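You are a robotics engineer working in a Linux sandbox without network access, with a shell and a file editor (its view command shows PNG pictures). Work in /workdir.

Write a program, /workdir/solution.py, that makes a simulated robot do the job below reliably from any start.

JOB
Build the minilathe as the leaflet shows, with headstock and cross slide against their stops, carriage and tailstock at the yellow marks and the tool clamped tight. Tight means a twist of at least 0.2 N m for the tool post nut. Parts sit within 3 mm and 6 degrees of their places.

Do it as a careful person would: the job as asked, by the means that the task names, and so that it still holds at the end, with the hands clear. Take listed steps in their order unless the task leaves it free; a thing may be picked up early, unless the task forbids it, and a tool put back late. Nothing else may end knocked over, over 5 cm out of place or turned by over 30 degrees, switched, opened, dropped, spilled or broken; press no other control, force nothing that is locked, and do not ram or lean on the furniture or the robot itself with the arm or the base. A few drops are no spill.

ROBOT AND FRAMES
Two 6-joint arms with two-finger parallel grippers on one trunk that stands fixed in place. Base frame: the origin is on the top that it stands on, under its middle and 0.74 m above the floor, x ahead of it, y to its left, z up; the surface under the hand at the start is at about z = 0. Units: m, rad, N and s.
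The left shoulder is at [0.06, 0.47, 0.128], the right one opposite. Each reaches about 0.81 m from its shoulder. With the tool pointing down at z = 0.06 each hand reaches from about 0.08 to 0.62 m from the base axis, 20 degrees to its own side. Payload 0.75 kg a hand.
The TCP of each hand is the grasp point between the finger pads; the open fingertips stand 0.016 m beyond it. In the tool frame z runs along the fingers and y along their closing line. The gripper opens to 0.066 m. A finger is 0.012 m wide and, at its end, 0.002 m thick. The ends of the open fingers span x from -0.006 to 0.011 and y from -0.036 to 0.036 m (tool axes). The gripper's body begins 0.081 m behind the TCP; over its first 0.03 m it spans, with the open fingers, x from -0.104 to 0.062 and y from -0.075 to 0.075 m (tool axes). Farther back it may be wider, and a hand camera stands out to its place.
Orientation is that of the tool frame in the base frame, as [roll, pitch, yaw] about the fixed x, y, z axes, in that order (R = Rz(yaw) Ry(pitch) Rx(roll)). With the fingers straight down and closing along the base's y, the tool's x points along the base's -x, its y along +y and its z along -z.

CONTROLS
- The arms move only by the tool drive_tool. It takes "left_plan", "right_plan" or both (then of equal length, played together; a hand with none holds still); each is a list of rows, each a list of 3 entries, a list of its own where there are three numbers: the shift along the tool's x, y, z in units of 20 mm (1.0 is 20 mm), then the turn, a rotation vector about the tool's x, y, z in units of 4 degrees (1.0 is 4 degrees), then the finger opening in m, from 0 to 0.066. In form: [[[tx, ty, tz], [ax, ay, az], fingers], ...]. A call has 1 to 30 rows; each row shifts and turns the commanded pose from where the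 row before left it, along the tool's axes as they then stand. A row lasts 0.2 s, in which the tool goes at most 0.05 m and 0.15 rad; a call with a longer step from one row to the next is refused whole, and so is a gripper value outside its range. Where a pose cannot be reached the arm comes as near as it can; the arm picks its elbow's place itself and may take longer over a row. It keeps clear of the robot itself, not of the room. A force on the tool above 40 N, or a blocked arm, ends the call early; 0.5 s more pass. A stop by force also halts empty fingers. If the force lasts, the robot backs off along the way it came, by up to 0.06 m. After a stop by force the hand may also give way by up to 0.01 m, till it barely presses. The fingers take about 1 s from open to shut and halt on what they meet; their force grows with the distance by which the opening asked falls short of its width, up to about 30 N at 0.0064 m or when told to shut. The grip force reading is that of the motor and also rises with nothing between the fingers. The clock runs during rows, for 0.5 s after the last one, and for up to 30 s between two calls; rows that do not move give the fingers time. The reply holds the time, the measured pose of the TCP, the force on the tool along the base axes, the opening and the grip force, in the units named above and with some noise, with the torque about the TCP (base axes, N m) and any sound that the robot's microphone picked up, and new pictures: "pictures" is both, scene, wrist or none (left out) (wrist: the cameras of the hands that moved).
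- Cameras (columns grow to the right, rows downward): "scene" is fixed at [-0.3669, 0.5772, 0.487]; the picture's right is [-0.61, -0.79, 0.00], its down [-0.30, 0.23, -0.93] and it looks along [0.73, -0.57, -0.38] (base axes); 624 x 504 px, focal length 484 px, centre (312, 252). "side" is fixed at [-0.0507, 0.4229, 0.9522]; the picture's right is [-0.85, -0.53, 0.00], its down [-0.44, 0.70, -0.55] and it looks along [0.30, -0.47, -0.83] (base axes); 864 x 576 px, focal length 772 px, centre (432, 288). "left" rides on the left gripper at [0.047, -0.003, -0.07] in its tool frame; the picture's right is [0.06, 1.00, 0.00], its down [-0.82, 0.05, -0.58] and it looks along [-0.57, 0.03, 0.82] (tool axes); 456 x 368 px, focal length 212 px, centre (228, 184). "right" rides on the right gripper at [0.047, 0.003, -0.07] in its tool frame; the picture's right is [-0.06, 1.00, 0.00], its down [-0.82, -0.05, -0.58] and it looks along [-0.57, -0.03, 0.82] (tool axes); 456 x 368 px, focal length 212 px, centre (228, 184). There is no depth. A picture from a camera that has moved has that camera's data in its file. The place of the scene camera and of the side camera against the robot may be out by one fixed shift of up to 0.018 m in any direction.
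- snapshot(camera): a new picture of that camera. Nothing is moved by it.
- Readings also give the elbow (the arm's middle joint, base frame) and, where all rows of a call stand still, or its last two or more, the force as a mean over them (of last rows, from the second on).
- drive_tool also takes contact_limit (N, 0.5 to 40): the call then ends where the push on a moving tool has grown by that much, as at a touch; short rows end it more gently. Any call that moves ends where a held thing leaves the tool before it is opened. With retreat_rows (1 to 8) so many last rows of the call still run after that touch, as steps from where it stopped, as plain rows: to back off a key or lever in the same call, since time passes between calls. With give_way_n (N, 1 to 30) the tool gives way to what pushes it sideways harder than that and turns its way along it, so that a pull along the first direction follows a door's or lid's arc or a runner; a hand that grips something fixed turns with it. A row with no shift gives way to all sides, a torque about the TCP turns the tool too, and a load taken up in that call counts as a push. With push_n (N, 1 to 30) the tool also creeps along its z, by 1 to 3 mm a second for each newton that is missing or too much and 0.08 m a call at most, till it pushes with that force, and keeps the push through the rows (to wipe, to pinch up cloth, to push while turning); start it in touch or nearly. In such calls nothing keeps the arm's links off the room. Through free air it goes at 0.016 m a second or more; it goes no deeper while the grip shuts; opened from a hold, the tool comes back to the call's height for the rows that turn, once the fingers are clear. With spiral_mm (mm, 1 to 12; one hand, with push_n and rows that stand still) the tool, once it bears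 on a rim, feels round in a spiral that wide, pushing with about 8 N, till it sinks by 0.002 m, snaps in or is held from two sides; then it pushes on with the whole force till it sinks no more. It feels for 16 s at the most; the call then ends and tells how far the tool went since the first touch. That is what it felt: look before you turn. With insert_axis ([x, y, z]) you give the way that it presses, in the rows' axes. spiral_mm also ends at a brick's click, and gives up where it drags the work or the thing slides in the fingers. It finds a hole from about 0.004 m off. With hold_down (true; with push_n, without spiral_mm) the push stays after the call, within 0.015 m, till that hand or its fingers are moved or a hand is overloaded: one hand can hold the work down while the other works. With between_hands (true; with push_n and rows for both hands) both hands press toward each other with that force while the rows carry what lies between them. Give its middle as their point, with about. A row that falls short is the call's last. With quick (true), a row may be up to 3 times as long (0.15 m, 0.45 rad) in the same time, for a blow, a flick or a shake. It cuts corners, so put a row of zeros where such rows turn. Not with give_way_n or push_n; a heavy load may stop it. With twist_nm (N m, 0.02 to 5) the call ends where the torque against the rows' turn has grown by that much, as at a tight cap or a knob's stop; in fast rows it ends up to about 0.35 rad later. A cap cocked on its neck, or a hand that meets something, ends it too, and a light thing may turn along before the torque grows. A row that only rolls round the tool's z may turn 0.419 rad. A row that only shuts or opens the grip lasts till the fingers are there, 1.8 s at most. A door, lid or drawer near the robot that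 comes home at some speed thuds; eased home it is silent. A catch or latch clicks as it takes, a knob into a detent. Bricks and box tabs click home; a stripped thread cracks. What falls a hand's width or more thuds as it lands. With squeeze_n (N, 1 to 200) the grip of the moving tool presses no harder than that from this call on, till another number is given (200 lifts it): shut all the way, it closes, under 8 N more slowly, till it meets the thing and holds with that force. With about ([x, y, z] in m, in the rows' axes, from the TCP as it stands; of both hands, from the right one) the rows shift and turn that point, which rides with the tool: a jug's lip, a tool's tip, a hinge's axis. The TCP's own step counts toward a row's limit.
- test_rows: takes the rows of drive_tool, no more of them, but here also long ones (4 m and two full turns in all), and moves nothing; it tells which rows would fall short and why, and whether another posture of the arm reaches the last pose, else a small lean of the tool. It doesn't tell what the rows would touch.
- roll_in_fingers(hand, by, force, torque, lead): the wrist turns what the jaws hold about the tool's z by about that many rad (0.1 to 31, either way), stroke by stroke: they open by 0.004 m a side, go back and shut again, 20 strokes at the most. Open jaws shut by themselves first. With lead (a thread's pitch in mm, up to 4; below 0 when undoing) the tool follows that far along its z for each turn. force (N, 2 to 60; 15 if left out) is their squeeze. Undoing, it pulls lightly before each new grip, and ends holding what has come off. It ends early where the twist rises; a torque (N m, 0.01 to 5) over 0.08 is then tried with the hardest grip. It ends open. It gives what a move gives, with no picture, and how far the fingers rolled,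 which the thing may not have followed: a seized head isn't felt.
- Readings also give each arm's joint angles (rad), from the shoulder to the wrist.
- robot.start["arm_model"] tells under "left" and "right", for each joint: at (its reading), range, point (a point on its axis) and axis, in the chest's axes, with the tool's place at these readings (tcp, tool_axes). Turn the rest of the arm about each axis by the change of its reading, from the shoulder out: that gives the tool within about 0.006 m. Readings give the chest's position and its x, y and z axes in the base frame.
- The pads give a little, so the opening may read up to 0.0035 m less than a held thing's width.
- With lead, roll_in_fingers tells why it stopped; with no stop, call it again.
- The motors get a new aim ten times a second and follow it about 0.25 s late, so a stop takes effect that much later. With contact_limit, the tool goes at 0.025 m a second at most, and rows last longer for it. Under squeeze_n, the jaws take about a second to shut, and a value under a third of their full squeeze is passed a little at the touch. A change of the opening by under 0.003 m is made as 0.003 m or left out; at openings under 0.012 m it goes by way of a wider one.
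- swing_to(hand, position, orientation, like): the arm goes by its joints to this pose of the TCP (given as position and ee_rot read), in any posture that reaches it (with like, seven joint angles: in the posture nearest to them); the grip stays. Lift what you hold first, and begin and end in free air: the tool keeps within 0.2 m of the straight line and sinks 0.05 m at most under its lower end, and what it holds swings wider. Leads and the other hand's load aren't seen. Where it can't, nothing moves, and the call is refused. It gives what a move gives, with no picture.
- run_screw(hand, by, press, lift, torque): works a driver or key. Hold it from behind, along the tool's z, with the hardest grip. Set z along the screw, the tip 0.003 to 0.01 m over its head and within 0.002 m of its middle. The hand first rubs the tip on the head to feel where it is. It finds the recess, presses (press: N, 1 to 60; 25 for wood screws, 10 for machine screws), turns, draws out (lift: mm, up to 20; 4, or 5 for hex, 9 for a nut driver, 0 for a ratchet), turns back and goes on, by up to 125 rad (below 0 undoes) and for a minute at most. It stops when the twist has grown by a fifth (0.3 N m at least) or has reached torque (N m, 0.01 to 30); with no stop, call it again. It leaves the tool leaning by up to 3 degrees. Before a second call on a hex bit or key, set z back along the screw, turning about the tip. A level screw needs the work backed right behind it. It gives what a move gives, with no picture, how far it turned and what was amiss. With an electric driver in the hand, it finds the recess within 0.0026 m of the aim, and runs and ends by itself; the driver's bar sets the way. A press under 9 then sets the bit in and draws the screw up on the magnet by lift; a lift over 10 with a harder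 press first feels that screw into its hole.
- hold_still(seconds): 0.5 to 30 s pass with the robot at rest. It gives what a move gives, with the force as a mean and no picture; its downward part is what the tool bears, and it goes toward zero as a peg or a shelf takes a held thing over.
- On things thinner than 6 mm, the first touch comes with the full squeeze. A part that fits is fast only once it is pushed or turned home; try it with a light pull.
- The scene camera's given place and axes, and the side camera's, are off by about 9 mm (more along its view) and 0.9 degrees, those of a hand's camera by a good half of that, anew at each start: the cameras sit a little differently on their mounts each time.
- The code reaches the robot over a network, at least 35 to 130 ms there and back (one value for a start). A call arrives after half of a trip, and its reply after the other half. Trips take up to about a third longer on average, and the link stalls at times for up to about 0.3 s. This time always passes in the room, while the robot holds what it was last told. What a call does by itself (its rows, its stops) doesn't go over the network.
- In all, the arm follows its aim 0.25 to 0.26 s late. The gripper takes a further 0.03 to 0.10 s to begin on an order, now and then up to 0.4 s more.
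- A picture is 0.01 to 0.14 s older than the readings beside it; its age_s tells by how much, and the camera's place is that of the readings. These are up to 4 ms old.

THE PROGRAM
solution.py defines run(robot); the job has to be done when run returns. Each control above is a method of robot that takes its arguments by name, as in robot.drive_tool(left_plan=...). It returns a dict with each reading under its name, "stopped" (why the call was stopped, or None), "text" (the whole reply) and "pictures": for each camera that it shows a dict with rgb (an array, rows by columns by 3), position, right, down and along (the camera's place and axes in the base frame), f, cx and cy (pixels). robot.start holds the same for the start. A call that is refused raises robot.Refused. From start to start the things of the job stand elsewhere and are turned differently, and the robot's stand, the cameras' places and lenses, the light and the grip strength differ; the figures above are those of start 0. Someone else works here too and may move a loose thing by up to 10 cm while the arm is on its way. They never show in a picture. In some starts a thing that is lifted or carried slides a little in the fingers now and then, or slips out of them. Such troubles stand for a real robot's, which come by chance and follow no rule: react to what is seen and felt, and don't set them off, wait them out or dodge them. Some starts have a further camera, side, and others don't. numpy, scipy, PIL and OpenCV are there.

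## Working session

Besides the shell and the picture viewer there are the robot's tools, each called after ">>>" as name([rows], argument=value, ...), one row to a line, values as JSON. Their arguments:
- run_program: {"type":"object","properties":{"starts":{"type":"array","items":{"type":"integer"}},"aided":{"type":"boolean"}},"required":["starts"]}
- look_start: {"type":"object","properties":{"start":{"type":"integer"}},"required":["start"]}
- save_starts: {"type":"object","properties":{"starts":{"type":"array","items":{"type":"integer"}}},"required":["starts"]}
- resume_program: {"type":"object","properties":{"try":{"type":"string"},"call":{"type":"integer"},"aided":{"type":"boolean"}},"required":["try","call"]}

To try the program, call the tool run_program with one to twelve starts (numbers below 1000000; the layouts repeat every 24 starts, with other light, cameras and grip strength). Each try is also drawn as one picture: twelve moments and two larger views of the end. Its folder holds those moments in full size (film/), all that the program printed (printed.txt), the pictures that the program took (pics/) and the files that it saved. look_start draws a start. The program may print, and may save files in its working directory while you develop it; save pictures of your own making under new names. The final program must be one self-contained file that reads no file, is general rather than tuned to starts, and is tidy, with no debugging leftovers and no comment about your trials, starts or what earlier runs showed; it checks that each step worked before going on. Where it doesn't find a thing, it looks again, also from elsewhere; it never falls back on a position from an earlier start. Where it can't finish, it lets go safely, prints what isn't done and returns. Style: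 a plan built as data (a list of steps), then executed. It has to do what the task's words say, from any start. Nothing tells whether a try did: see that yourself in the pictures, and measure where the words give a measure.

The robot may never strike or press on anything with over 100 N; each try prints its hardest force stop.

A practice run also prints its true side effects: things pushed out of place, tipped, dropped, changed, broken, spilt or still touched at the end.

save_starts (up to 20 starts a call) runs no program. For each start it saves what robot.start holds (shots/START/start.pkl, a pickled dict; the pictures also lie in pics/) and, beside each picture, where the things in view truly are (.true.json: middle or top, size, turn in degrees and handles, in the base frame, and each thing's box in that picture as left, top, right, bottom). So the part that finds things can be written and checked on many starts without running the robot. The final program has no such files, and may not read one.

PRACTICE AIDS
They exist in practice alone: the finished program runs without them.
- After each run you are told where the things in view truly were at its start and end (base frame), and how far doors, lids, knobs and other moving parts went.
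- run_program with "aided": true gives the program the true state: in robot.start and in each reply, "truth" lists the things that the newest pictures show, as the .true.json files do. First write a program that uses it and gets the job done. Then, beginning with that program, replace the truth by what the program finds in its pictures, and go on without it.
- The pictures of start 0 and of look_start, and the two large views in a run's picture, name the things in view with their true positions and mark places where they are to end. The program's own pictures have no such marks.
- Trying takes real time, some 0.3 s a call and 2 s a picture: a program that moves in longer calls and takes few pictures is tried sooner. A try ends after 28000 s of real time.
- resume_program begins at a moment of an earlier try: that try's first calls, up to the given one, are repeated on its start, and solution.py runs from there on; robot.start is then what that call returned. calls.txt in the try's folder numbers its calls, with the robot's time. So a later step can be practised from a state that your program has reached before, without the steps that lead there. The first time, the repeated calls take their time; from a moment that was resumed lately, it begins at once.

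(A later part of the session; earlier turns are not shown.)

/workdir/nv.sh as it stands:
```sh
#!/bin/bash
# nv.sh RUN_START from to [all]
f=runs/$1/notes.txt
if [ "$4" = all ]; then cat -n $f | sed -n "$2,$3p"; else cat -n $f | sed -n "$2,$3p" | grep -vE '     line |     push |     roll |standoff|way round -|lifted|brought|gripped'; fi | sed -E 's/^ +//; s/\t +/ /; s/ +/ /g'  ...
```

```bash
cd /workdir; W=170 ./nv.sh 032_start83 318 350 all | cut -c1-190; echo; W=170 ./nv.sh 032_start86 355 395 all | cut -c1-190; grep -n '"stop"' src/b_parts.py
```

```text
318 1554 c561 p374 push 2.5 -> 27.6 [-0.16 -0.15 -0.13] 0.2 0 bias [ 0.16 0.16 -0.15] onto [-0.02 0.05 -0. ] 0.79/30 0.95/99
319 1556 c562 p375 push 1.5 -> 27.2 [ 0.16 0.16 -0.14] 0.2 1 bias [0.16 0.15 0.34] onto [ 0.08 -0.07 0. ] 0.84/31 0.95/93
320 1558 c563 p376 push 2.5 -> 25.0 [0.2 0.19 0.44] 0.3 0 bias [0.18 0.16 0.38] onto [-0.04 -0. -0.01] 0.82/29 0.93/95
321 1560 c564 p377 push 8.7 -> 17.8 [-0.02 -0.02 0.43] 0.6 0 bias [0.1 0.09 0.4 ] onto [ 0.56 -0.39 -0.11] 0.79/28 0.93/123
322 1561 c565 p378 push 17.8 -> 3.5 [0.07 0.06 0.79] 0.5 0 bias [0.09 0.08 0.56] onto [ 0.99 -0.58 -0.12] 0.66/17 0.94/153
323 1563 c566 p379 push 3.5 -> 2.6 [0.05 0.04 0.88] 0.2 1 bias [0.07 0.06 0.68] onto [ 1.41 -0.98 -0.11] 0.72/17 0.93/156
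324 1566 c567 p380 push 2.5 -> 2.3 [-0.15 -0.16 1.04] 0.3 2 bias [-0.02 -0.02 0.83] onto [ 1.44 -1.04 -0.07] 0.70/16 0.92/124
325 1568 c568 p381 push 2.3 -> 2.2 [-0.22 -0.22 1.08] 0.2 3 bias [-0.1 -0.1 0.93] onto [ 1.59 -1.24 -0.05] 0.72/16 0.93/122
326 1573 c572 p382 released 0.5 [-0.07 -0.07 0.12] 0.4 0.69/27 home [-0.89 0.93 -0. ]
327 1573 c572 p382 STEP stop
328 1573 c572 p382 plan stop right cost 5.9 drop 0 w 46 tilt 30 30
329 1587 c575 p383 standoff right [ 2.41 -3.8 2.78 0.01 0.03 0.54] 0.96/102
330 1596 c582 p389 gripped [ 0.03 -0.19 0.72 0.13 -0.14 0.36] 0.90/126 width 44.8 45.6
331 1599 c584 p390 lifted [ 1.41 0.62 0.13 0.57 -0.06 0.37] 0.98/105 trim [ 0. 0.05 -0.06 0.06 -0.04 -0.13]
332 1599 c584 p390 plan stop right cost 2.1 drop 0 w 45 tilt 30 30
333 1604 c585 p391 brought [-3.03 -0.03 -1.22 -0.57 -0.43 -0.36] 0.68/109 slip [-0.02 -0.44 -0.11 0.94 -0.21 -0.11]
334 1606 c586 p392 top [-2.58 0.97 -0.34 0.04 -0.32 0.02] 0.63/110 0.75/288
335 1608 c587 p393 line 21.5 [-1.89 1.28 -0. ] 0.8 0.63/109 0.75/255
336	stop: the stop doesn't get before its opening
337 1610 c589 p394 STEP stop
338 1610 c589 p394 plan stop right cost 6.0 drop 0 w 45 tilt 31 31
339 1612 c590 p395 brought [-0. -0.47 -2.28 -0.09 -0.1 -0.17] 0.70/109 slip [-0.02 -0. 0.07 0.04 -0.14 -0.05]
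340 1614 c591 p396 line 13.8 [-1.29 -0.89 -0. ] 0.3 0.58/109 0.76/229
341 1615 c592 p397 line 4.4 [-0.75 -0.62 -0. ] 0.5 0.53/109 0.76/220
342 1616 c593 p398 line 1.6 [ 0.58 -0.29 0. ] 0.2 0.52/109 0.75/197
343 1618 c594 p398 followed stop [ 0.46 108.8 ] 0.70/100 [-3.7 4.06 -3.65 9.25 7.97 -1.6 ]
344 1618 c594 p399 push 3.1 -> 6.4 [-3.51 3.57 -0. ] 12.1 0 bias [-1.41 1.43 -0. ] onto [-0.09 -0.01 -0. ] 0.70/100 0.72/192
345 1621 c595 p400 lost stop 0.35/106
346	stop: the stop isn't where it was
347 1630 c600 p401 MISSED [('stop', inf)]
348 1649 c605 p404 STEP wheel
349 1649 c605 p404 plan wheel right cost 4.7 shaft 0 w 35 tilt 0 30
350 1660 c607 p405 standoff right [ 1.33 -4.41 2.56 2.53 -0.12 -0.16] 0.82/66

355 1455 c588 p411 push 1.5 -> 27.4 [-0.06 -0. 0.29] 0.3 0 bias [0. 0. 0.] onto [-0.05 -0.4 0.02] 0.77/30 0.94/95
356 1457 c589 p412 push 1.5 -> 26.4 [ 0.05 -0. 0.32] 0.2 0 bias [ 0.02 -0. 0.13] onto [-0.01 -0.58 0.03] 0.77/30 0.94/94
357 1458 c590 p413 push 5.8 -> 20.4 [-0. -0. 0.45] 0.2 0 bias [ 0.01 -0. 0.26] onto [-0.14 -0.6 0.05] 0.71/30 0.94/90
358 1459 c591 p414 push 17.7 -> 2.7 [-0.08 -0.01 0.99] 0.4 0 bias [-0.03 -0. 0.55] onto [-0.23 -1.22 -0.01] 0.63/16 0.91/120
359 1460 c592 p415 push 2.7 -> 1.8 [-0.49 -0.01 1.14] 0.5 0 bias [-0.21 -0.01 0.79] onto [-0.41 -2.92 0.02] 0.73/15 0.93/116
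360 1462 c593 p416 push 1.8 -> 1.8 [-0.46 -0.01 1.05] 0.2 1 bias [-0.31 -0.01 0.89] onto [-0.54 -4.73 0.07] 0.72/15 0.92/116
361 1464 c594 p417 push 1.8 -> 1.6 [-0.35 -0.01 0.98] 0.2 2 bias [-0.33 -0.01 0.93] onto [-0.58 -7.17 0.11] 0.67/11 0.92/117
362 1470 c598 p418 released 1.0 [-0.04 -0. 0.04] 0.1 0.65/30 home [-0.02 6.42 0. ]
363 1470 c598 p418 STEP stop
364 1470 c598 p418 plan stop right cost 4.6 drop 0 w 46 tilt 22 30
365 1478 c600 p419 standoff right [-10.35 -5.43 6.85 6.63 -3.09 13.37] 0.89/99
366 1488 c607 p425 gripped [ 0.09 0.02 0.7 -0.11 -0.08 -0.46] 0.94/130 width 44.8 45.6
367 1490 c609 p426 lifted [ 0.81 -0.25 0.58 -0.23 -0.51 -0.56] 0.96/101 trim [ 0. -0.11 0.01 -0.02 -0.03 0.09]
368 1490 c609 p426 plan stop right cost 2.1 drop 0 w 45 tilt 29 30
369 1500 c611 p427 brought [ 1.54 -1.4 0.81 -0.65 -0.65 -0.48] 0.58/101 slip [-0.04 -0.4 -0.28 0.37 -0.26 0.03]
370 1502 c612 p428 line 14.9 [1.8 0.15 0. ] 0.7 0.51/101 0.68/215
371 1504 c613 p428 followed stop [ 0.48 101.4 ] 0.74/92 [-0.22 6.11 -4.84 13.54 -0.36 -0.16]
372 1504 c613 p429 line 0.2 [0.32 6.59 0. ] 13.5 0.74/92 0.68/203
373	stop: the stop doesn't get before its opening
374 1508 c615 p430 STEP stop
375 1508 c615 p430 plan stop right cost 5.7 drop 0 w 45 tilt 17 17
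376 1510 c616 p431 brought [ 0.49 -0.23 -0.16 -0.17 -0.05 -0.01] 0.70/96 slip [ 0.03 -0.07 0.1 -0.06 0.02 0.06]
377 1511 c617 p432 line 15.3 [ 0.33 -1.61 -0. ] 0.3 0.68/95 0.60/160
378 1513 c618 p433 line 4.4 [-0.95 0.58 0. ] 0.3 0.64/95 0.55/149
379 1514 c619 p434 line 2.3 [ 0.27 -0.82 -0. ] 0.2 0.60/95 0.53/141
380 1516 c620 p435 line 1.8 [ 1.01 -0.38 -0. ] 0.4 0.61/95 0.53/142
381 1517 c621 p436 line 2.4 [0.75 0.32 0. ] 0.3 0.63/95 0.56/148
382 1518 c622 p437 push 3.9 -> 9.4 [-0.22 -0.41 -0. ] 0.7 0 bias [-0.09 -0.16 -0. ] onto [0. 0.1 0. ] 0.61/95 0.54/134
383 1520 c623 p438 push 5.5 -> 6.6 [0.96 0.79 0. ] 0.3 0 bias [0.33 0.22 0. ] onto [-0.04 0.1 0. ] 0.64/95 0.57/136
384 1521 c624 p439 push 7.4 -> 6.4 [1.73 1.21 0. ] 0.3 1 bias [0.89 0.61 0. ] onto [-0.08 -0.03 -0. ] 0.65/96 0.55/135
385 1524 c625 p440 push 2.5 -> 6.6 [2.44 1.24 0. ] 0.3 2 bias [1.51 0.86 0. ] onto [-0.16 0.12 0. ] 0.59/96 0.57/140
386 1526 c626 p441 push 2.5 -> 6.5 [2.78 1.13 0. ] 0.4 3 bias [2.02 0.97 0. ] onto [-0.26 0.19 0. ] 0.60/96 0.57/138
387 1529 c627 p442 push 2.5 -> 6.4 [3.18 1.16 0. ] 0.5 4 bias [2.48 1.05 0. ] onto [-0.25 0.22 0. ] 0.60/96 0.57/136
388 1534 c631 p443 lost stop 0.09/99
389	stop: the stop isn't where it was
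390 1534 c631 p443 MISSED [('stop', inf)]
391	Traceback (most recent call last):
392 File "solution.py", line 2941, in run_
393 build_on(rig)
394 ~~~~~~~~^^^^^
395 File "solution.py", line 2912, in build_on
89:    "stop": Shape(box("red", 6.8, 22.8, (0, 41.6)), *(bore("z", 0, 3, (0, side * 13.1)) for side in SIDES)),
114:    "stop": [(Y, 45.6, (0, 0, 25), (8, 2)), (X, 13.6, (0, 0, 28), (6,)), (Z, 41.6, (0, 0, 20.8), (4.5, 1))],
120:    "tool": [Z, X, -X], "ring": [Z], "nut": [Z, X], "stop": [Z, X, -X, Y, -Y],
```

```bash
cd /workdir; cat lv.py | head -60; python3 lv.py 032_start86 426 427 428 434 437 439 442 443 -S 1.5 -c 4 ; sed -n 1,153p src/b_parts.py
```

```text
# log viewer: lv.py RUN n n n ... [-S scale] [-c cols] [-z zoom] [-raw]
import sys,pickle
from src.j_rig import *
from mont import mont
np.set_printoptions(precision=2,suppress=True,linewidth=170)
def entries(run):
    L={}
    with open(f'runs/{run}/log.pkl','rb') as f:
        while True:
            try: e=pickle.load(f)
            except EOFError: return L
            L[e['n']]=e
def arm_of(run,e):
    a=Arm(e['arm'],pickle.load(open(f'runs/{run}/start.pkl','rb')));a.calibration,a.mount,a.q,a.width=e['calibration'],e['mount'],e['q'],e['width'];a.white=e['white'][e['arm']];return a
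def picture(run,e):
    a=arm_of(run,e)
    p=HandPicture(a,dict(rgb=cv2.imdecode(e['jpg'],1),f=e['f'],cx=228,cy=184,right=X,down=Y,along=Z,position=X));p.T=e['T'];p.mask_fingers();return p
def things(e):
    return [Thing(n,SHAPES[n],T) for n,T,c,s in e['things'] if n in SHAPES]
def draw(p,things,S=2,zoom=1,raw=False,centre=(228,184)):
    im=cv2.resize((255*(p.rgb[...,::-1]/255)**0.65).astype(np.uint8),None,fx=S,fy=S,interpolation=cv2.INTER_CUBIC)
    vis=[t for t in things if p.may_show(t)]
    for t in ([] if raw else vis):
        if t.name=='leaflet': continue
        e=Edges(p,t,vis,3,spacing=2)
        if not len(e): continue
        d,w=e.match(e.now()[1],0.7)
        for u,ww in zip(e.pixels,w/e.trust): cv2.circle(im,tuple(np.rint((u+0.5)*S-0.5).astype(int).tolist()),int(S>2.5),(0,255,0) if ww>0.35 else (255,0,255),-1)
    h,w=(np.array(im.shape[:2])/zoom/2).astype(int);cx,cy=(np.array(centre)*S).astype(int);cx=int(np.clip(cx,w,im.shape[1]-w));cy=int(np.clip(cy,h,im.shape[0]-h))
    return im[cy-h:cy+h,cx-w:cx+w][::-1,::-1].copy()
def sheet(ims,cols,out='v/a.png'):
    ims=ims+[0*ims[0]]*(-len(ims)%cols)
    cv2.imwrite(out,np.vstack([np.hstack(ims[i:i+cols]) for i in range(0,len(ims),cols)]))
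if __name__=='__main__':
    a=sys.argv[2:];opt=lambda k,d:(float(a.pop(a.index(k)+1)),a.remove(k))[0] if k in a else d
    S,cols,zoom=opt('-S',1.5),int(opt('-c',2)),opt('-z',1);cy=opt('-y',184)
    run=sys.argv[1];L=entries(run);ims=[]
    for n in a:
        e=L[int(n.rstrip('r'))-1];im=draw(picture(run,e),things(e),S,zoom,n.endswith('r'),(228,cy));cv2.putText(im,f"{n} {e['tag']}",(4,14),0,.45,(0,255,255));ims.append(im)
    sheet(ims,cols)
from src.a_geo import *  # dev


# ---------------------------------------------------------------- the kit, the room and the hand
# Each part has its origin on its underside, or on the face that leads onto its shaft.
# On the bed, x runs from the headstock to the open end and the yellow marks lie at negative y.

SIDES = (-1, 1)
SPINDLE_HEIGHT = 37.7


def pin(x, y, z, radius, height):
    return [rod("metal", "z", (z, z + height), radius, (x, y)),
            rod("metal", "z", (z + height, z + height + 2.5), (radius, 0.8), (x, y), edges=False)]


def bore(axis, face, radius, at=(0, 0)):
    return rod("hole", axis, (face - 0.05, face + 0.05), radius, at)


def tee_foot(axis, first, last):
    wide, narrow = (11, (-11.4, -5.3)), (8.3, (-11.4, -5.3))
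    return [taper("metal", axis, (first + 3.5, last - 3.5), wide, wide),
            taper("metal", axis, (first, first + 3.5), narrow, wide), taper("metal", axis, (last - 3.5, last), wide, narrow),
            taper("metal", axis, (first + 2, last - 2), (5, (-5.3, 0)), (5, (-5.3, 0)), edges=False)]


def tee_slot(axis, along, half, bottom, top):
    sections = [(half, (bottom, top - 12.5))]
    sections += [((side * inner, side * half), z) for side in SIDES
                 for inner, z in ((12, (top - 12.5, top - 4.3)), (5.6, (top - 4.3, top)))]
    return [taper("black", axis, along, section, section) for section in sections]


def housing(length, width, height, groove):
    return [box("black", length, width, (0, height)), box("hole", length - 0.1, width + 0.05, groove),
            *(box("metal", (side * length, side * (length + 2.6)), width, (0, height)) for side in SIDES)]


def disc_with_hub(radius, thickness, hub, hole):
    return Shape(rod("metal", "z", (hub, hub + thickness), radius), rod("metal", "z", (0, hub), 7.85),
                 bore("z", 0, hole), bore("z", hub + thickness, hole))


def tray(x, y, *blocks):
    """A board with blocks on it, each given by its middle, its half sizes and its top."""
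    return Shape(box("wood", x, y, (0, 11.8)),
                 *(box("wood", (a - u, a + u), (b - v, b + v), (11.8, top), edges=False) for a, b, u, v, top in blocks))


SHAPES = {
    "bed": Shape(
        box("black", 155.7, 44.8, (2.3, 10)), *tee_slot("x", (-124.2, 135.9), 22.8, 10, 44),
        box("metal", (-127.7, -124.2), 22.8, (10, 51.8)), box("label", (-104, -39.9), (-39.4, -30.3), (10, 10.1)),
        *(solid for side in SIDES for x, y in ((-136.8, 35.2), (144.3, 13.1)) for solid in pin(x, side * y, 10, 2.4, 9.3)),
        *(box("yellow", (x - 22, x + 22), y, z) for x in (6.1, 96.1)
          for y, z in (((-42, -29.8), (10, 10.1)), ((-22.9, -22.8), (29.7, 41))))),
    "headstock": Shape(
        *housing(22.2, 22.7, 55.5, (24.7, 30.5)), *tee_foot("x", -22.6, 22.6),
        rod("metal", "x", (24.8, 39.8), 5.9, (0, SPINDLE_HEIGHT)), rod("metal", "x", (-40.1, -24.8), 3.85, (0, SPINDLE_HEIGHT)),
        *pin(0, -12.1, 55.5, 2.6, 7.4), *pin(0, 12.1, 55.5, 2.6, 7.4)),
    "tailstock": Shape(
        *housing(19.2, 22.7, 55.5, (24.7, 30.5)), *tee_foot("x", -19.4, 19.4),
        rod("metal", "x", (21.8, 36.4), 2.85, (0, SPINDLE_HEIGHT)), bore("x", -21.8, 5.15, (0, SPINDLE_HEIGHT))),
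    "motor": Shape(
        *housing(22.2, 21.8, 39.5, (16.6, 22.3)), rod("brass", "x", (-40.6, -30.5), 15.3, (0, 18.9)),
        box("label", 17.1, 10.1, (39.5, 39.6)), *(bore("z", 0, 3, (0, side * 12.1)) for side in SIDES)),
    "carriage": Shape(*tee_slot("y", (-39.7, 36.2), 21.85, 0, 15.7), box("metal", 21.85, (36.2, 39.7), (0, 21.7)),
                      *tee_foot("x", -21, 21)),
    "slide": Shape(
        box("metal", 17.7, 49.7, (0, 9.7)), *tee_foot("y", -22, 49.5), rod("metal", "y", (-64.7, -49.7), 2.85, (0, 4.7)),
        *pin(0, -12, 9.7, 2.85, 27.3), *(box("metal", 17.7, (y - 1.2, y + 1.2), (9.7, 12.5)) for y in (-29, 5))),
    "guard": Shape(
        box("red", (-9.4, -7.4), 27.2, (0, 130.6)), box("red", (-9.4, 11), 27.2, (128.6, 130.6)),
        *(solid for side in SIDES for solid in (
            box("red", (-9.4, 11), (side * 25.2, side * 27.2), (0, 130.6)),
            box("red", 7.85, (side * 27.2, side * 42.5), (0, 7.7)), bore("z", 7.7, 3, (0, side * 35.1))))),
    "gear": disc_with_hub(22.7, 9.9, 4, 4),
    "wheel": disc_with_hub(17.6, 9.5, 5.8, 3.25),
    "chuck": Shape(rod("metal", "z", (0, 11.2), 23.8), rod("metal", "z", (11.2, 21.3), 23.85), bore("z", 0, 6.35),
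                   rod("metal", "z", (21.3, 29), (19, 12), edges=False)),
    "centre": Shape(rod("metal", "z", (0, 28.9), 4.9), rod("metal", "z", (28.9, 41), 7.9), rod("metal", "z", (41, 53), (7.9, 0.4))),
    "post": Shape(*(box("blue", x, 14.9, (0, top)) for x, top in (
        ((-17.9, -14.6), 8.6), ((-14.6, -5.2), 3.7), ((-5.2, 7.3), 8.6), ((7.3, 17.9), 11.7))),
                  bore("z", 0, 3.2), bore("z", 8.6, 3.2)),
    "tool": Shape(box("black", 3.8, (-26.9, 18.8), (0, 7.6)), taper("brass", "y", (18.8, 26.8), (3.8, (0, 7.6)), (1.6, (4, 7.6)))),
    "ring": Shape(rod("metal", "z", (0, 7.6), 15.9), bore("z", 0, 3.25), bore("z", 7.6, 3.25)),
    "nut": Shape(rod("black", "z", (4.6, 12.6), 12.7), rod("black", "z", (0, 4.6), 6.8), bore("z", 0, 2.9), bore("z", 12.6, 2.9)),
    "stop": Shape(box("red", 6.8, 22.8, (0, 41.6)), *(bore("z", 0, 3, (0, side * 13.1)) for side in SIDES)),
    "left tray": tray(120, 100, (-49, -45, 35, 4.5, 24), (-49, -79.5, 35, 4.5, 24)),
    "right tray": tray(120, 100, *((x, y, 4.5, 21, 24) for x, y in ((-56, 51), (-23, 51), (63, 50), (96, 50), (63, -54), (96, -54))),
                       (-83, -71, 2, 2, 22), (-57, -71, 2, 2, 22), (10, -66, 9, 4, 26), (10, -37, 4, 4, 19)),
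    "back tray": tray(32, 125, *((x, 28, 2.7, 9.5, 18.5) for x in (-13, 13))),
    "leaflet": Shape(taper("paper", "z", (0, 287), ((0, 2), 211), ((128, 130), 211)),
                     taper("paper", "z", (0, 280), ((6, 195), 209), ((131, 195), 209), edges=False)),
}
# How each part can be gripped, best first: the closing line, the width, the middle of the gripped faces, and how far
# the fingertips may reach past that.
PINCHES = {
    "headstock": [(Y, 45.4, (0, 0, 32), (9,)), (X, 49.6, (0, 0, 16), (9,)), (Y, 45.4, (13, 0, 44), (6,))],
    "tailstock": [(Y, 45.4, (0, 0, 32), (9,)), (X, 43.6, (0, 0, 18), (9,))],
    "motor": [(Y, 43.6, (-2, 0, 22), (9,)), (Z, 39.5, (-2, 0, 19.8), (9,))],
    "carriage": [(X, 43.7, (0, 0, 8), (5.5, 2)), (Z, 27.1, (0, 0, 2.2), (9,))],
    "slide": [(X, 35.4, (0, 8, 4.8), (3, 0.5)), (X, 35.4, (0, 24, 4.8), (3, 0.5)), (Y, 5.7, (0, -12, 26), (7,))],
    "guard": [(Y, 54.4, (0.8, 0, 105), (7, 3)), (Y, 54.4, (0.8, 0, 75), (7, 3))],
    "gear": [(Y, 42, (0, 0, 9.7), (8, 3))],
    "wheel": [(Y, 35, (0, 0, 10.5), (8, 3))],
    "chuck": [(Y, 47, (0, 0, 12), (8, 3))],
    "centre": [(Y, 15.8, (0, 0, 35.5), (6, 3))],
    "post": [(Y, 29.8, (2, 0, 5), (3, 0.5)), (X, 35.8, (0, 0, 4.5), (2.7, 0.5))],
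    "tool": [(X, 7.6, (0, -21.5, 3.8), (3, 1.5)), (Z, 7.6, (0, -10, 3.8), (2,))],
    "ring": [(Y, 31.8, (0, 0, 3.8), (7, 2.2))],
    "nut": [(Y, 25.4, (0, 0, 8.6), (6.5, 2.2))],
    "stop": [(Y, 45.6, (0, 0, 25), (8, 2)), (X, 13.6, (0, 0, 28), (6,)), (Z, 41.6, (0, 0, 20.8), (4.5, 1))],
}
# The axes that may point up when a part is set down on the table, best first.
RESTS = {
    "headstock": [Z, Y, -Y], "tailstock": [Z, X, Y, -Y], "motor": [Z, -X, Y, -Y], "carriage": [Z, -Y], "slide": [Z],
    "guard": [Z, X], "gear": [X, -Z], "wheel": [X, -Z], "chuck": [X, Z], "centre": [X], "post": [Z, -X, Y, -Y],
    "tool": [Z, X, -X], "ring": [Z], "nut": [Z, X], "stop": [Z, X, -X, Y, -Y],
}
# The weights of the heavier parts, N.
WEIGHTS = {"headstock": 2.5, "motor": 2.3, "tailstock": 2.2, "chuck": 1.2, "slide": 0.8, "carriage": 0.5, "guard": 0.5}
# Where the trays' cradles hold their parts.
CRADLES = {
    "left tray": [("guard", shift(62.9, 61.3, 11.8) @ turn(Z, -90)), ("gear", shift(-50, 52, 32.7) @ turn(X, -90)),
                  ("chuck", shift(-8, 12.7, 34.9) @ turn(X, 90)), ("wheel", shift(-77.5, 0, 28.9) @ turn(Y, -90))],
    "right tray": [("centre", shift(10, -71.6, 27.4) @ turn(X, -90)), ("wheel", shift(-80, -4.2, 28.9) @ turn(X, 90))],
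    "back tray": [("tool", shift(0.2, 28.1, 18.7) @ turn(Z, -90))],
}
# What has to be kept clear of: the walls and the other kit from the room's corner, an arm's foot, the wider space round
# it that its hand may not enter, and the robot's post.
ROOM = Shape(box("wall", (-1100, 60), (-60, 0), (0, 900)), box("wall", (0, 60), (0, 1700), (0, 900)),
             box("unknown", (-510, -270), (968, 1400), (0, 65)),
             taper("unknown", "z", (0, 300), ((-200, 0), (1020, 1500)), ((-70, 0), (1020, 1500))))
ARM_FOOT = Shape(rod("unknown", "z", (0, 22), 108), rod("unknown", "z", (22, 150), 62), box("unknown", (-200, -40), 60, (0, 70)))
OWN_FOOT = Shape(rod("unknown", "z", (0, 80), 120), rod("unknown", "z", (80, 120), (120, 62)), rod("unknown", "z", (120, 175), 62))
TRUNK = Shape(rod("unknown", "z", (0, 125), 54), taper("unknown", "z", (125, 900), (30, 30), ((-290, -230), 30)))


def fingers(opening):
    """In the tool's frame: the blades of both fingers, their knuckles and their roots."""
    def across(side, inner, outer):
        return side * (opening / 2 + inner), side * (opening / 2 + outer)

    return [*(taper("finger", "z", (-53, 16), ((-23.6, 22.8), across(side, 5.45, 30.3)), ((-1.4, 8.3), across(side, 0, 2.15)))
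              for side in SIDES),
            *(box("finger", (-23.6, 23.5), across(side, 12, 31), (-53, -41), edges=False) for side in SIDES),
            *(box("finger", (-23.6, 22.8), across(side, 5.45, 30.3), (-79, -53), edges=False) for side in SIDES)]


HAND = [box("finger", (-28, 22), 75, (-111, -79)), box("finger", (-104, -58), 23, (-140, -88)),
        box("finger", (-62, -20), 18, (-135, -105)), box("finger", (20, 62), 11, (-92, -68)), box("finger", 28, 28, (-200, -106))]
```

View /workdir/v/a.png

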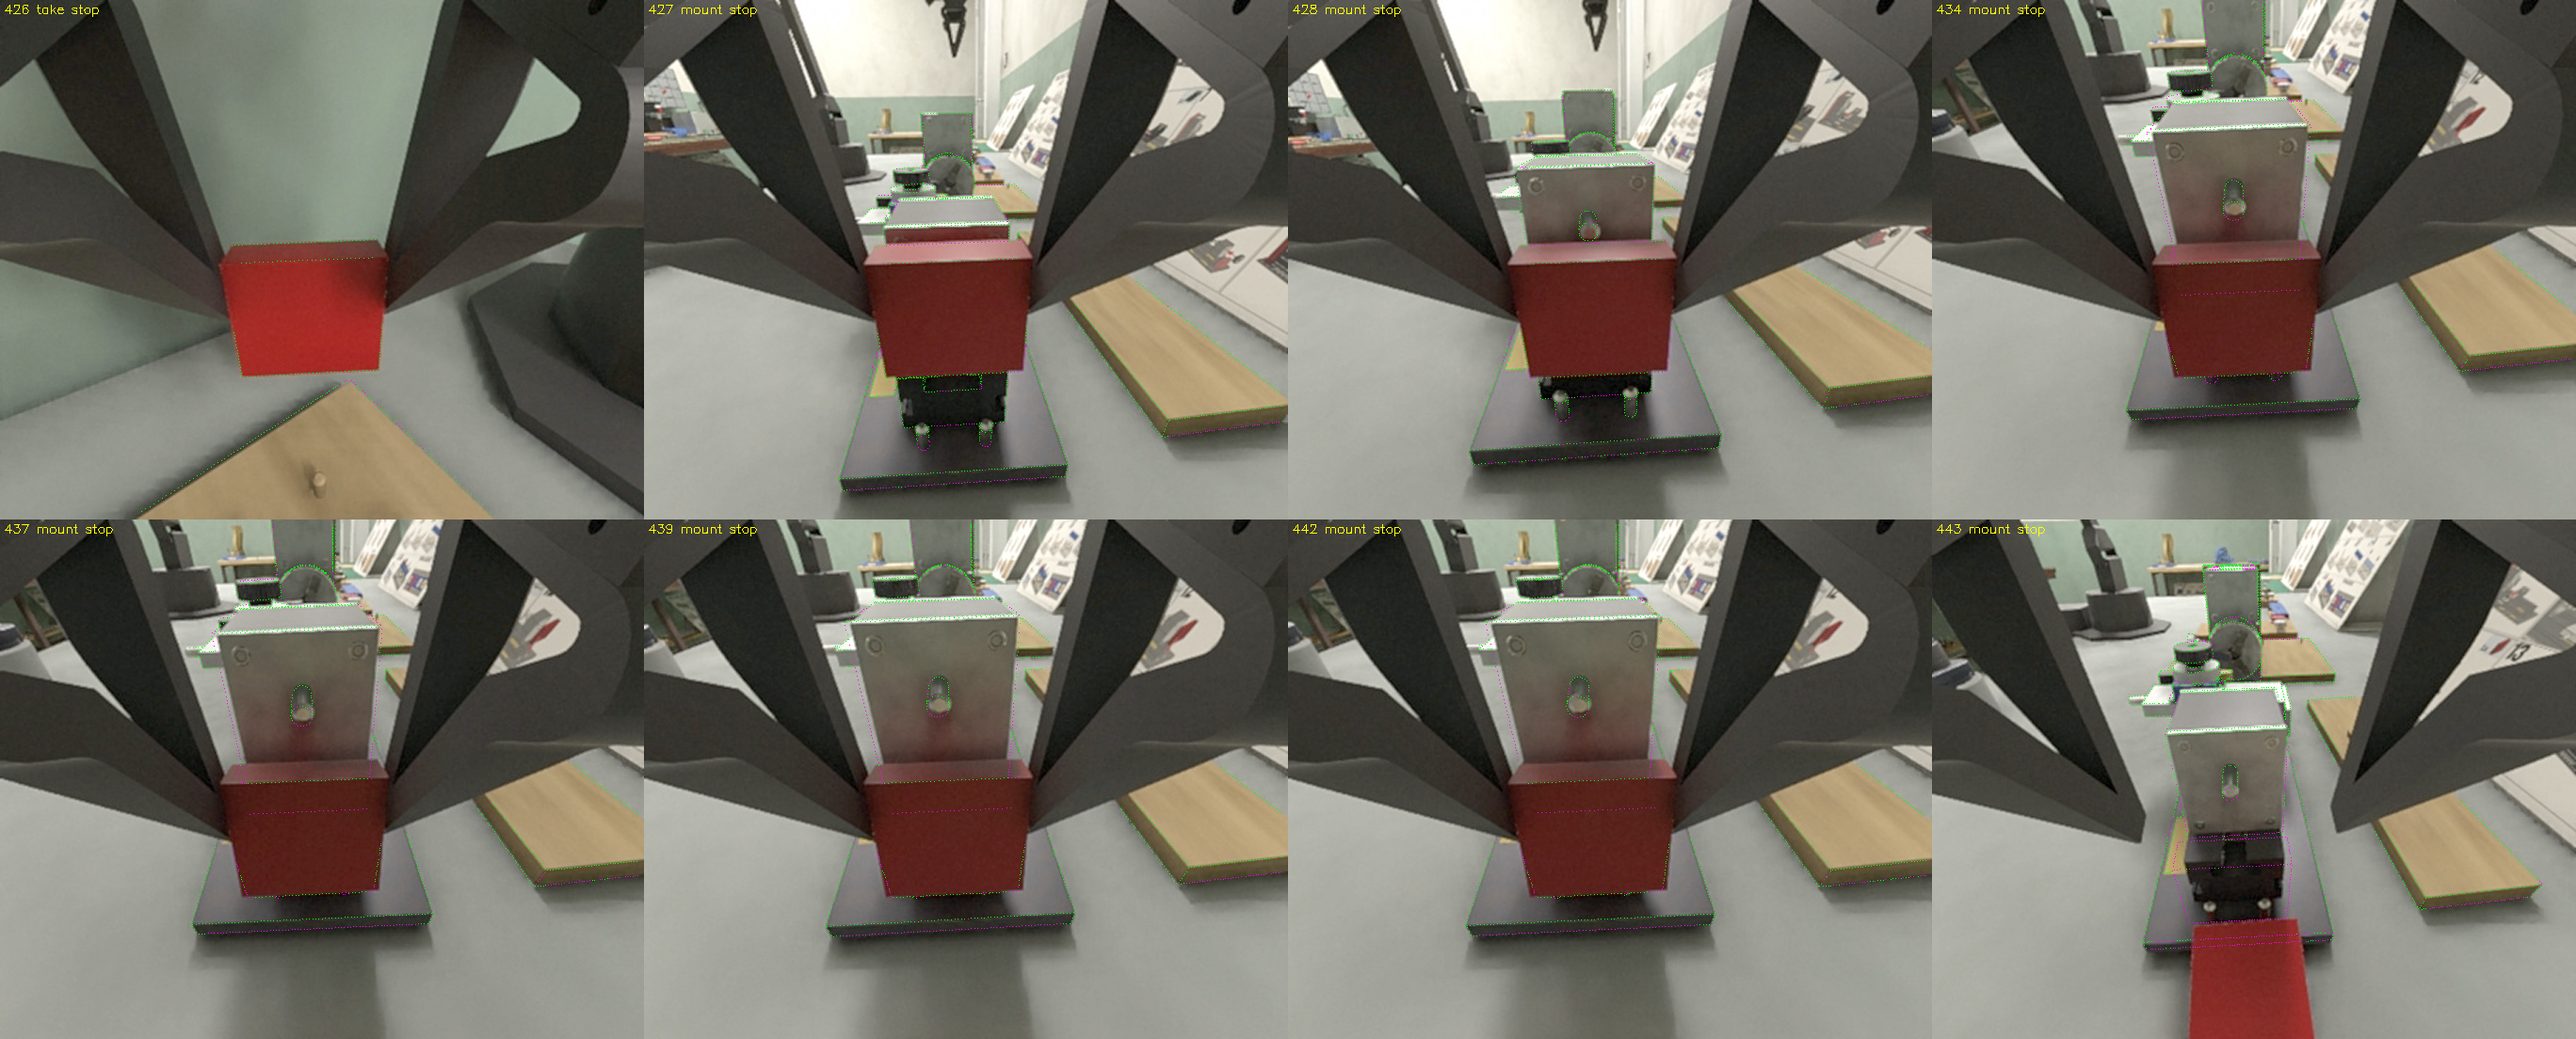

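```bash
cd /workdir; cat src/c_vis.py; python3 lv.py 032_start86 427 428 428r -S 4 -z 2.2 -c 3 -y 150
```

```text
from src.a_geo import *  # dev


# ---------------------------------------------------------------- fitting shapes to pictures

class Picture:
    """A camera picture with the best estimate T of the camera's pose."""

    def __init__(self, data):
        self.rgb = np.ascontiguousarray(data["rgb"], np.uint8)
        self.f, self.centre = data["f"], np.array([data["cx"], data["cy"]]) - 0.5
        axes = np.linalg.svd(np.c_[data["right"], data["down"], data["along"]])
        self.T = pose(np.array(data["position"]) * 1000, axes[0] @ axes[2])
        self.usable = np.zeros(self.rgb.shape[:2], np.uint8)
        self.usable[3:-3, 3:-3] = 1

    def project(self, points):
        """Pixels and depths of points."""
        local = (points - self.T[:3, 3]) @ self.T[:3, :3]
        return local[..., :2] / np.maximum(local[..., 2:], 1) * self.f + self.centre, local[..., 2]

    def rays(self, pixels):
        flat = (pixels - self.centre) / self.f
        return unit(flat @ self.T[:3, :2].T + self.T[:3, 2])

    def shows(self, pixels):
        height, width = self.usable.shape
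        column, row = np.clip(np.rint(pixels), 0, (width - 1, height - 1)).astype(int).T
        return self.usable[row, column].T > 0

    def may_show(self, thing):
        x, y, depth = (thing.middle - self.T[:3, 3]) @ self.T[:3, :3]
        half = self.centre / self.f
        return bool(np.all(np.abs([x, y]) - half * depth < thing.shape.radius * np.hypot(1, half)))


LOST = np.inf


@dataclass(eq=False)
class Thing:
    """A shape with its pose in the frame of whatever carries it.

    Its play holds the steps by which it may easily move. Missed counts the edge marks that pictures have lately failed
    to show; it's LOST while the pose is no more than a guess. The failed tries are poses of the tool that held it.
    """
    name: str
    shape: Shape
    local: np.ndarray
    carrier: object = None
    play: np.ndarray = None
    missed: float = 0
    failed_tries: tuple = ()

    @property
    def T(self):
        return self.carrier.T @ self.local if self.carrier else self.local

    @property
    def middle(self):
        return apply(self.T, self.shape.centre)

    @property
    def chain(self):
        """The thing, the thing that carries it, and so on."""
        return [self] + (self.carrier.chain if isinstance(self.carrier, Thing) else [])


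def clearance(things, points, table=True):
    """How far points are from the nearest of the things, or the table; negative inside."""
    least = points[:, 2] if table else np.full(len(points), np.inf)
    for thing in things:
        least = np.minimum(least, thing.shape.distance(apply(inv(thing.T), points)))
    return least


def cast(things, eye, rays):
    """Range, normal and material of what unit rays meet first: one of the things, or the table."""
    down = rays[:, 2] < -0.05
    reach = np.where(down, -eye[2] / np.minimum(rays[:, 2], -0.05), 1e4)
    normal, material = np.tile(Z, (len(rays), 1)), np.where(down, MATERIAL["table"], MATERIAL["unknown"])
    for thing in things:
        T = thing.T
        R, to_centre = T[:3, :3], apply(T, thing.shape.centre) - eye
        near = np.flatnonzero(to_centre @ to_centre - (rays @ to_centre) ** 2 < thing.shape.radius ** 2)
        if near.size:
            r, n, m = thing.shape.cast((eye - T[:3, 3]) @ R, rays[near] @ R)
            hit = r < reach[near]
            reach[near[hit]], normal[near[hit]], material[near[hit]] = r[hit], n[hit] @ R.T, m[hit]
    return reach, normal, material


def colour_steps():
    """For each pair of materials, the direction in which the colour changes; zero where it may go either way."""
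    colours = np.array([colour for colour, *_ in MATERIALS.values()], np.float32)
    step = colours[None] - colours[:, None]
    sure = norm(step) > 60
    for a, b in product(("metal", "unknown"), MATERIALS):
        if a == "unknown" or b not in ("black", "hole", "finger", "red", "blue"):
            sure[MATERIAL[a], MATERIAL[b]] = sure[MATERIAL[b], MATERIAL[a]] = False
    return unit(step) * sure[..., None]


COLOUR_STEPS = colour_steps()
MODEL_ERROR = 0.2


class Edges:
    """The edges that a thing should show in a picture, and how edge-like the picture is across each of them."""

    STEP = 0.5

    def __init__(self, picture, thing, scene, search, spacing=3.0):
        self.picture, self.thing = picture, thing
        shape, eye = thing.shape, picture.T[:3, 3]
        facing = (shape.normals @ apply(inv(thing.T), eye) > shape.offsets)[shape.sides]
        index = np.flatnonzero(np.where(shape.outline_only, facing[:, 0] ^ facing[:, 1], facing.any(1)))
        points = apply(thing.T, shape.marks[index])
        pixels, depth = picture.project(points)
        along = picture.project(points + shape.pieces[index] @ thing.T[:3, :3].T)[0] - pixels
        length = norm(along) * ((depth > 20) & picture.shows(pixels))
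        spaced = np.diff(np.floor(np.cumsum(length) / spacing), prepend=0) > 0
        index, points, pixels, along = index[spaced], points[spaced], pixels[spaced], unit(along[spaced])
        across = along[:, ::-1] * (-1, 1)

        rays = picture.rays(np.concatenate([pixels, pixels - 0.7 * across, pixels + 0.7 * across]))
        reach, normal, material = (np.stack(np.split(a, 3)) for a in cast(scene, eye, rays))
        hits = np.stack(np.split(rays, 3)) * reach[..., None]
        flush = ((normal[1] * normal[2]).sum(1) > 0.85) & (np.abs(((hits[1] - hits[2]) * normal[1]).sum(1)) < 0.6)
        keep = (reach[0] > norm(points - eye) - 0.7) & ~(flush & (material[1] == material[2]))
        keep &= picture.shows(pixels + 2 * across) & picture.shows(pixels - 2 * across)
        self.index, self.pixels, self.across = index[keep], pixels[keep], across[keep]
        self.step = COLOUR_STEPS[material[1], material[2]][keep]
        self.trust = np.where(self.step.any(1), 1.0, np.where((material[1] == material[2])[keep], 0.4, 0.7))
        self.length, self.roughness = self.trust.sum(), MODEL_ERROR * picture.f / depth[spaced][keep]
        self.offsets = np.arange(-search, search + 0.1, self.STEP)
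        self.places, self.strength = self.scan(along[keep]) if keep.any() else np.zeros((2, 0, len(self.offsets)))

    def __len__(self):
        return len(self.index)

    def scan(self, along):
        """At each offset across each edge: the nearest peak, and from 0 to 1 how much it looks like the expected edge."""
        offsets = np.arange(-3, len(self.offsets) + 3) * self.STEP + self.offsets[0]
        grid = self.pixels[:, None] + offsets[:, None] * self.across[:, None]
        colour = sum(cv2.remap(self.picture.rgb, (grid + side * along[:, None]).astype(np.float32), None,
                               cv2.INTER_LINEAR, borderMode=cv2.BORDER_REPLICATE) / np.float32(3) for side in (-1.3, 0, 1.3))
        change = (colour[:, 4:] + colour[:, 3:-1] - colour[:, 1:-3] - colour[:, :-4]) / 2
        size = np.where(self.step.any(1)[:, None], np.einsum("nkc,nc->nk", change, self.step), norm(change))
        before, here, after = size[:, :-2], size[:, 1:-1], size[:, 2:]
        peak = (here > before) & (here >= after) & (here > 0) & self.picture.shows(grid[:, 3:-3])
        aside = np.clip((after - before) / np.maximum(4 * here - 2 * before - 2 * after, 1e-6), -0.5, 0.5)
        contrast = here / (8 + 0.1 * colour[:, 3:-3].mean(2))
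        return self.offsets + self.STEP * aside, peak * contrast ** 2 / (1 + contrast ** 2)

    def now(self):
        """For the present poses: the points, their offsets across the edges, and the offsets' gradients."""
        picture = self.picture
        points = apply(self.thing.T, self.thing.shape.marks[self.index])
        pixels, depth = picture.project(points)
        slope = np.c_[self.across * picture.f, -((pixels - picture.centre) * self.across).sum(1)] / np.maximum(depth, 10)[:, None]
        return points, ((pixels - self.pixels) * self.across).sum(1), slope @ picture.T[:3, :3].T

    def match(self, offsets, width):
        """How far the likeliest edge lies from each offset, and how sure it is."""
        away = self.places - offsets[:, None]
        chance = self.strength * np.exp(-0.5 * away ** 2 / (width ** 2 + self.roughness[:, None] ** 2))
        total = chance.sum(1)
        return (chance * away).sum(1) / (total + 1e-9), self.trust * total / (total + 0.25)

    def equations(self, width):
        """Points on the edges, the gradients of their offsets, how far these are off, and their weights."""
        points, offsets, slopes = self.now()
        away, weights = self.match(offsets, width)
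        return points, slopes, away, weights / ((0.3 + width) ** 2 + self.roughness ** 2) / np.hypot(1, weights.sum() / 50)

    def support(self):
        """The share of the edges that the picture bears out at the present poses."""
        return self.match(self.now()[1], 0.7)[1].sum() / 0.8 / max(self.length, 1e-9)


def gradients(T, points, slopes):
    """How offsets with these slopes at these points change as a frame shifts and turns along its own axes."""
    return np.c_[slopes @ T[:3, :3], np.cross(points - T[:3, 3], slopes) @ T[:3, :3]]


def stepped(T, step):
    """T shifted and turned along its own axes."""
    return T @ pose(step[..., :3], rot(step[..., 3:]))


def fit(thing, pictures, others, widths, play):
    """Moves a thing, with those of the others that it carries, within a play onto their edges. Returns the edges."""
    start, total, scene = thing.local, np.zeros(6), others + [thing]
    for width in widths:
        found = [Edges(p, t, scene, np.ceil(2.5 * width + 1)) for p in pictures for t in scene if thing in t.chain]
        found = [edges for edges in found if len(edges) > 3]
        for _ in range(2):
            H, b = np.eye(6), -total
            for edges in found:
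                points, slopes, away, weights = edges.equations(width)
                J = gradients(thing.T, points, slopes) @ play
                H, b = H + J.T * weights @ J, b + J.T @ (weights * away)
            total += np.linalg.solve(H, b)
            thing.local = stepped(start, play @ total)
    return found
```

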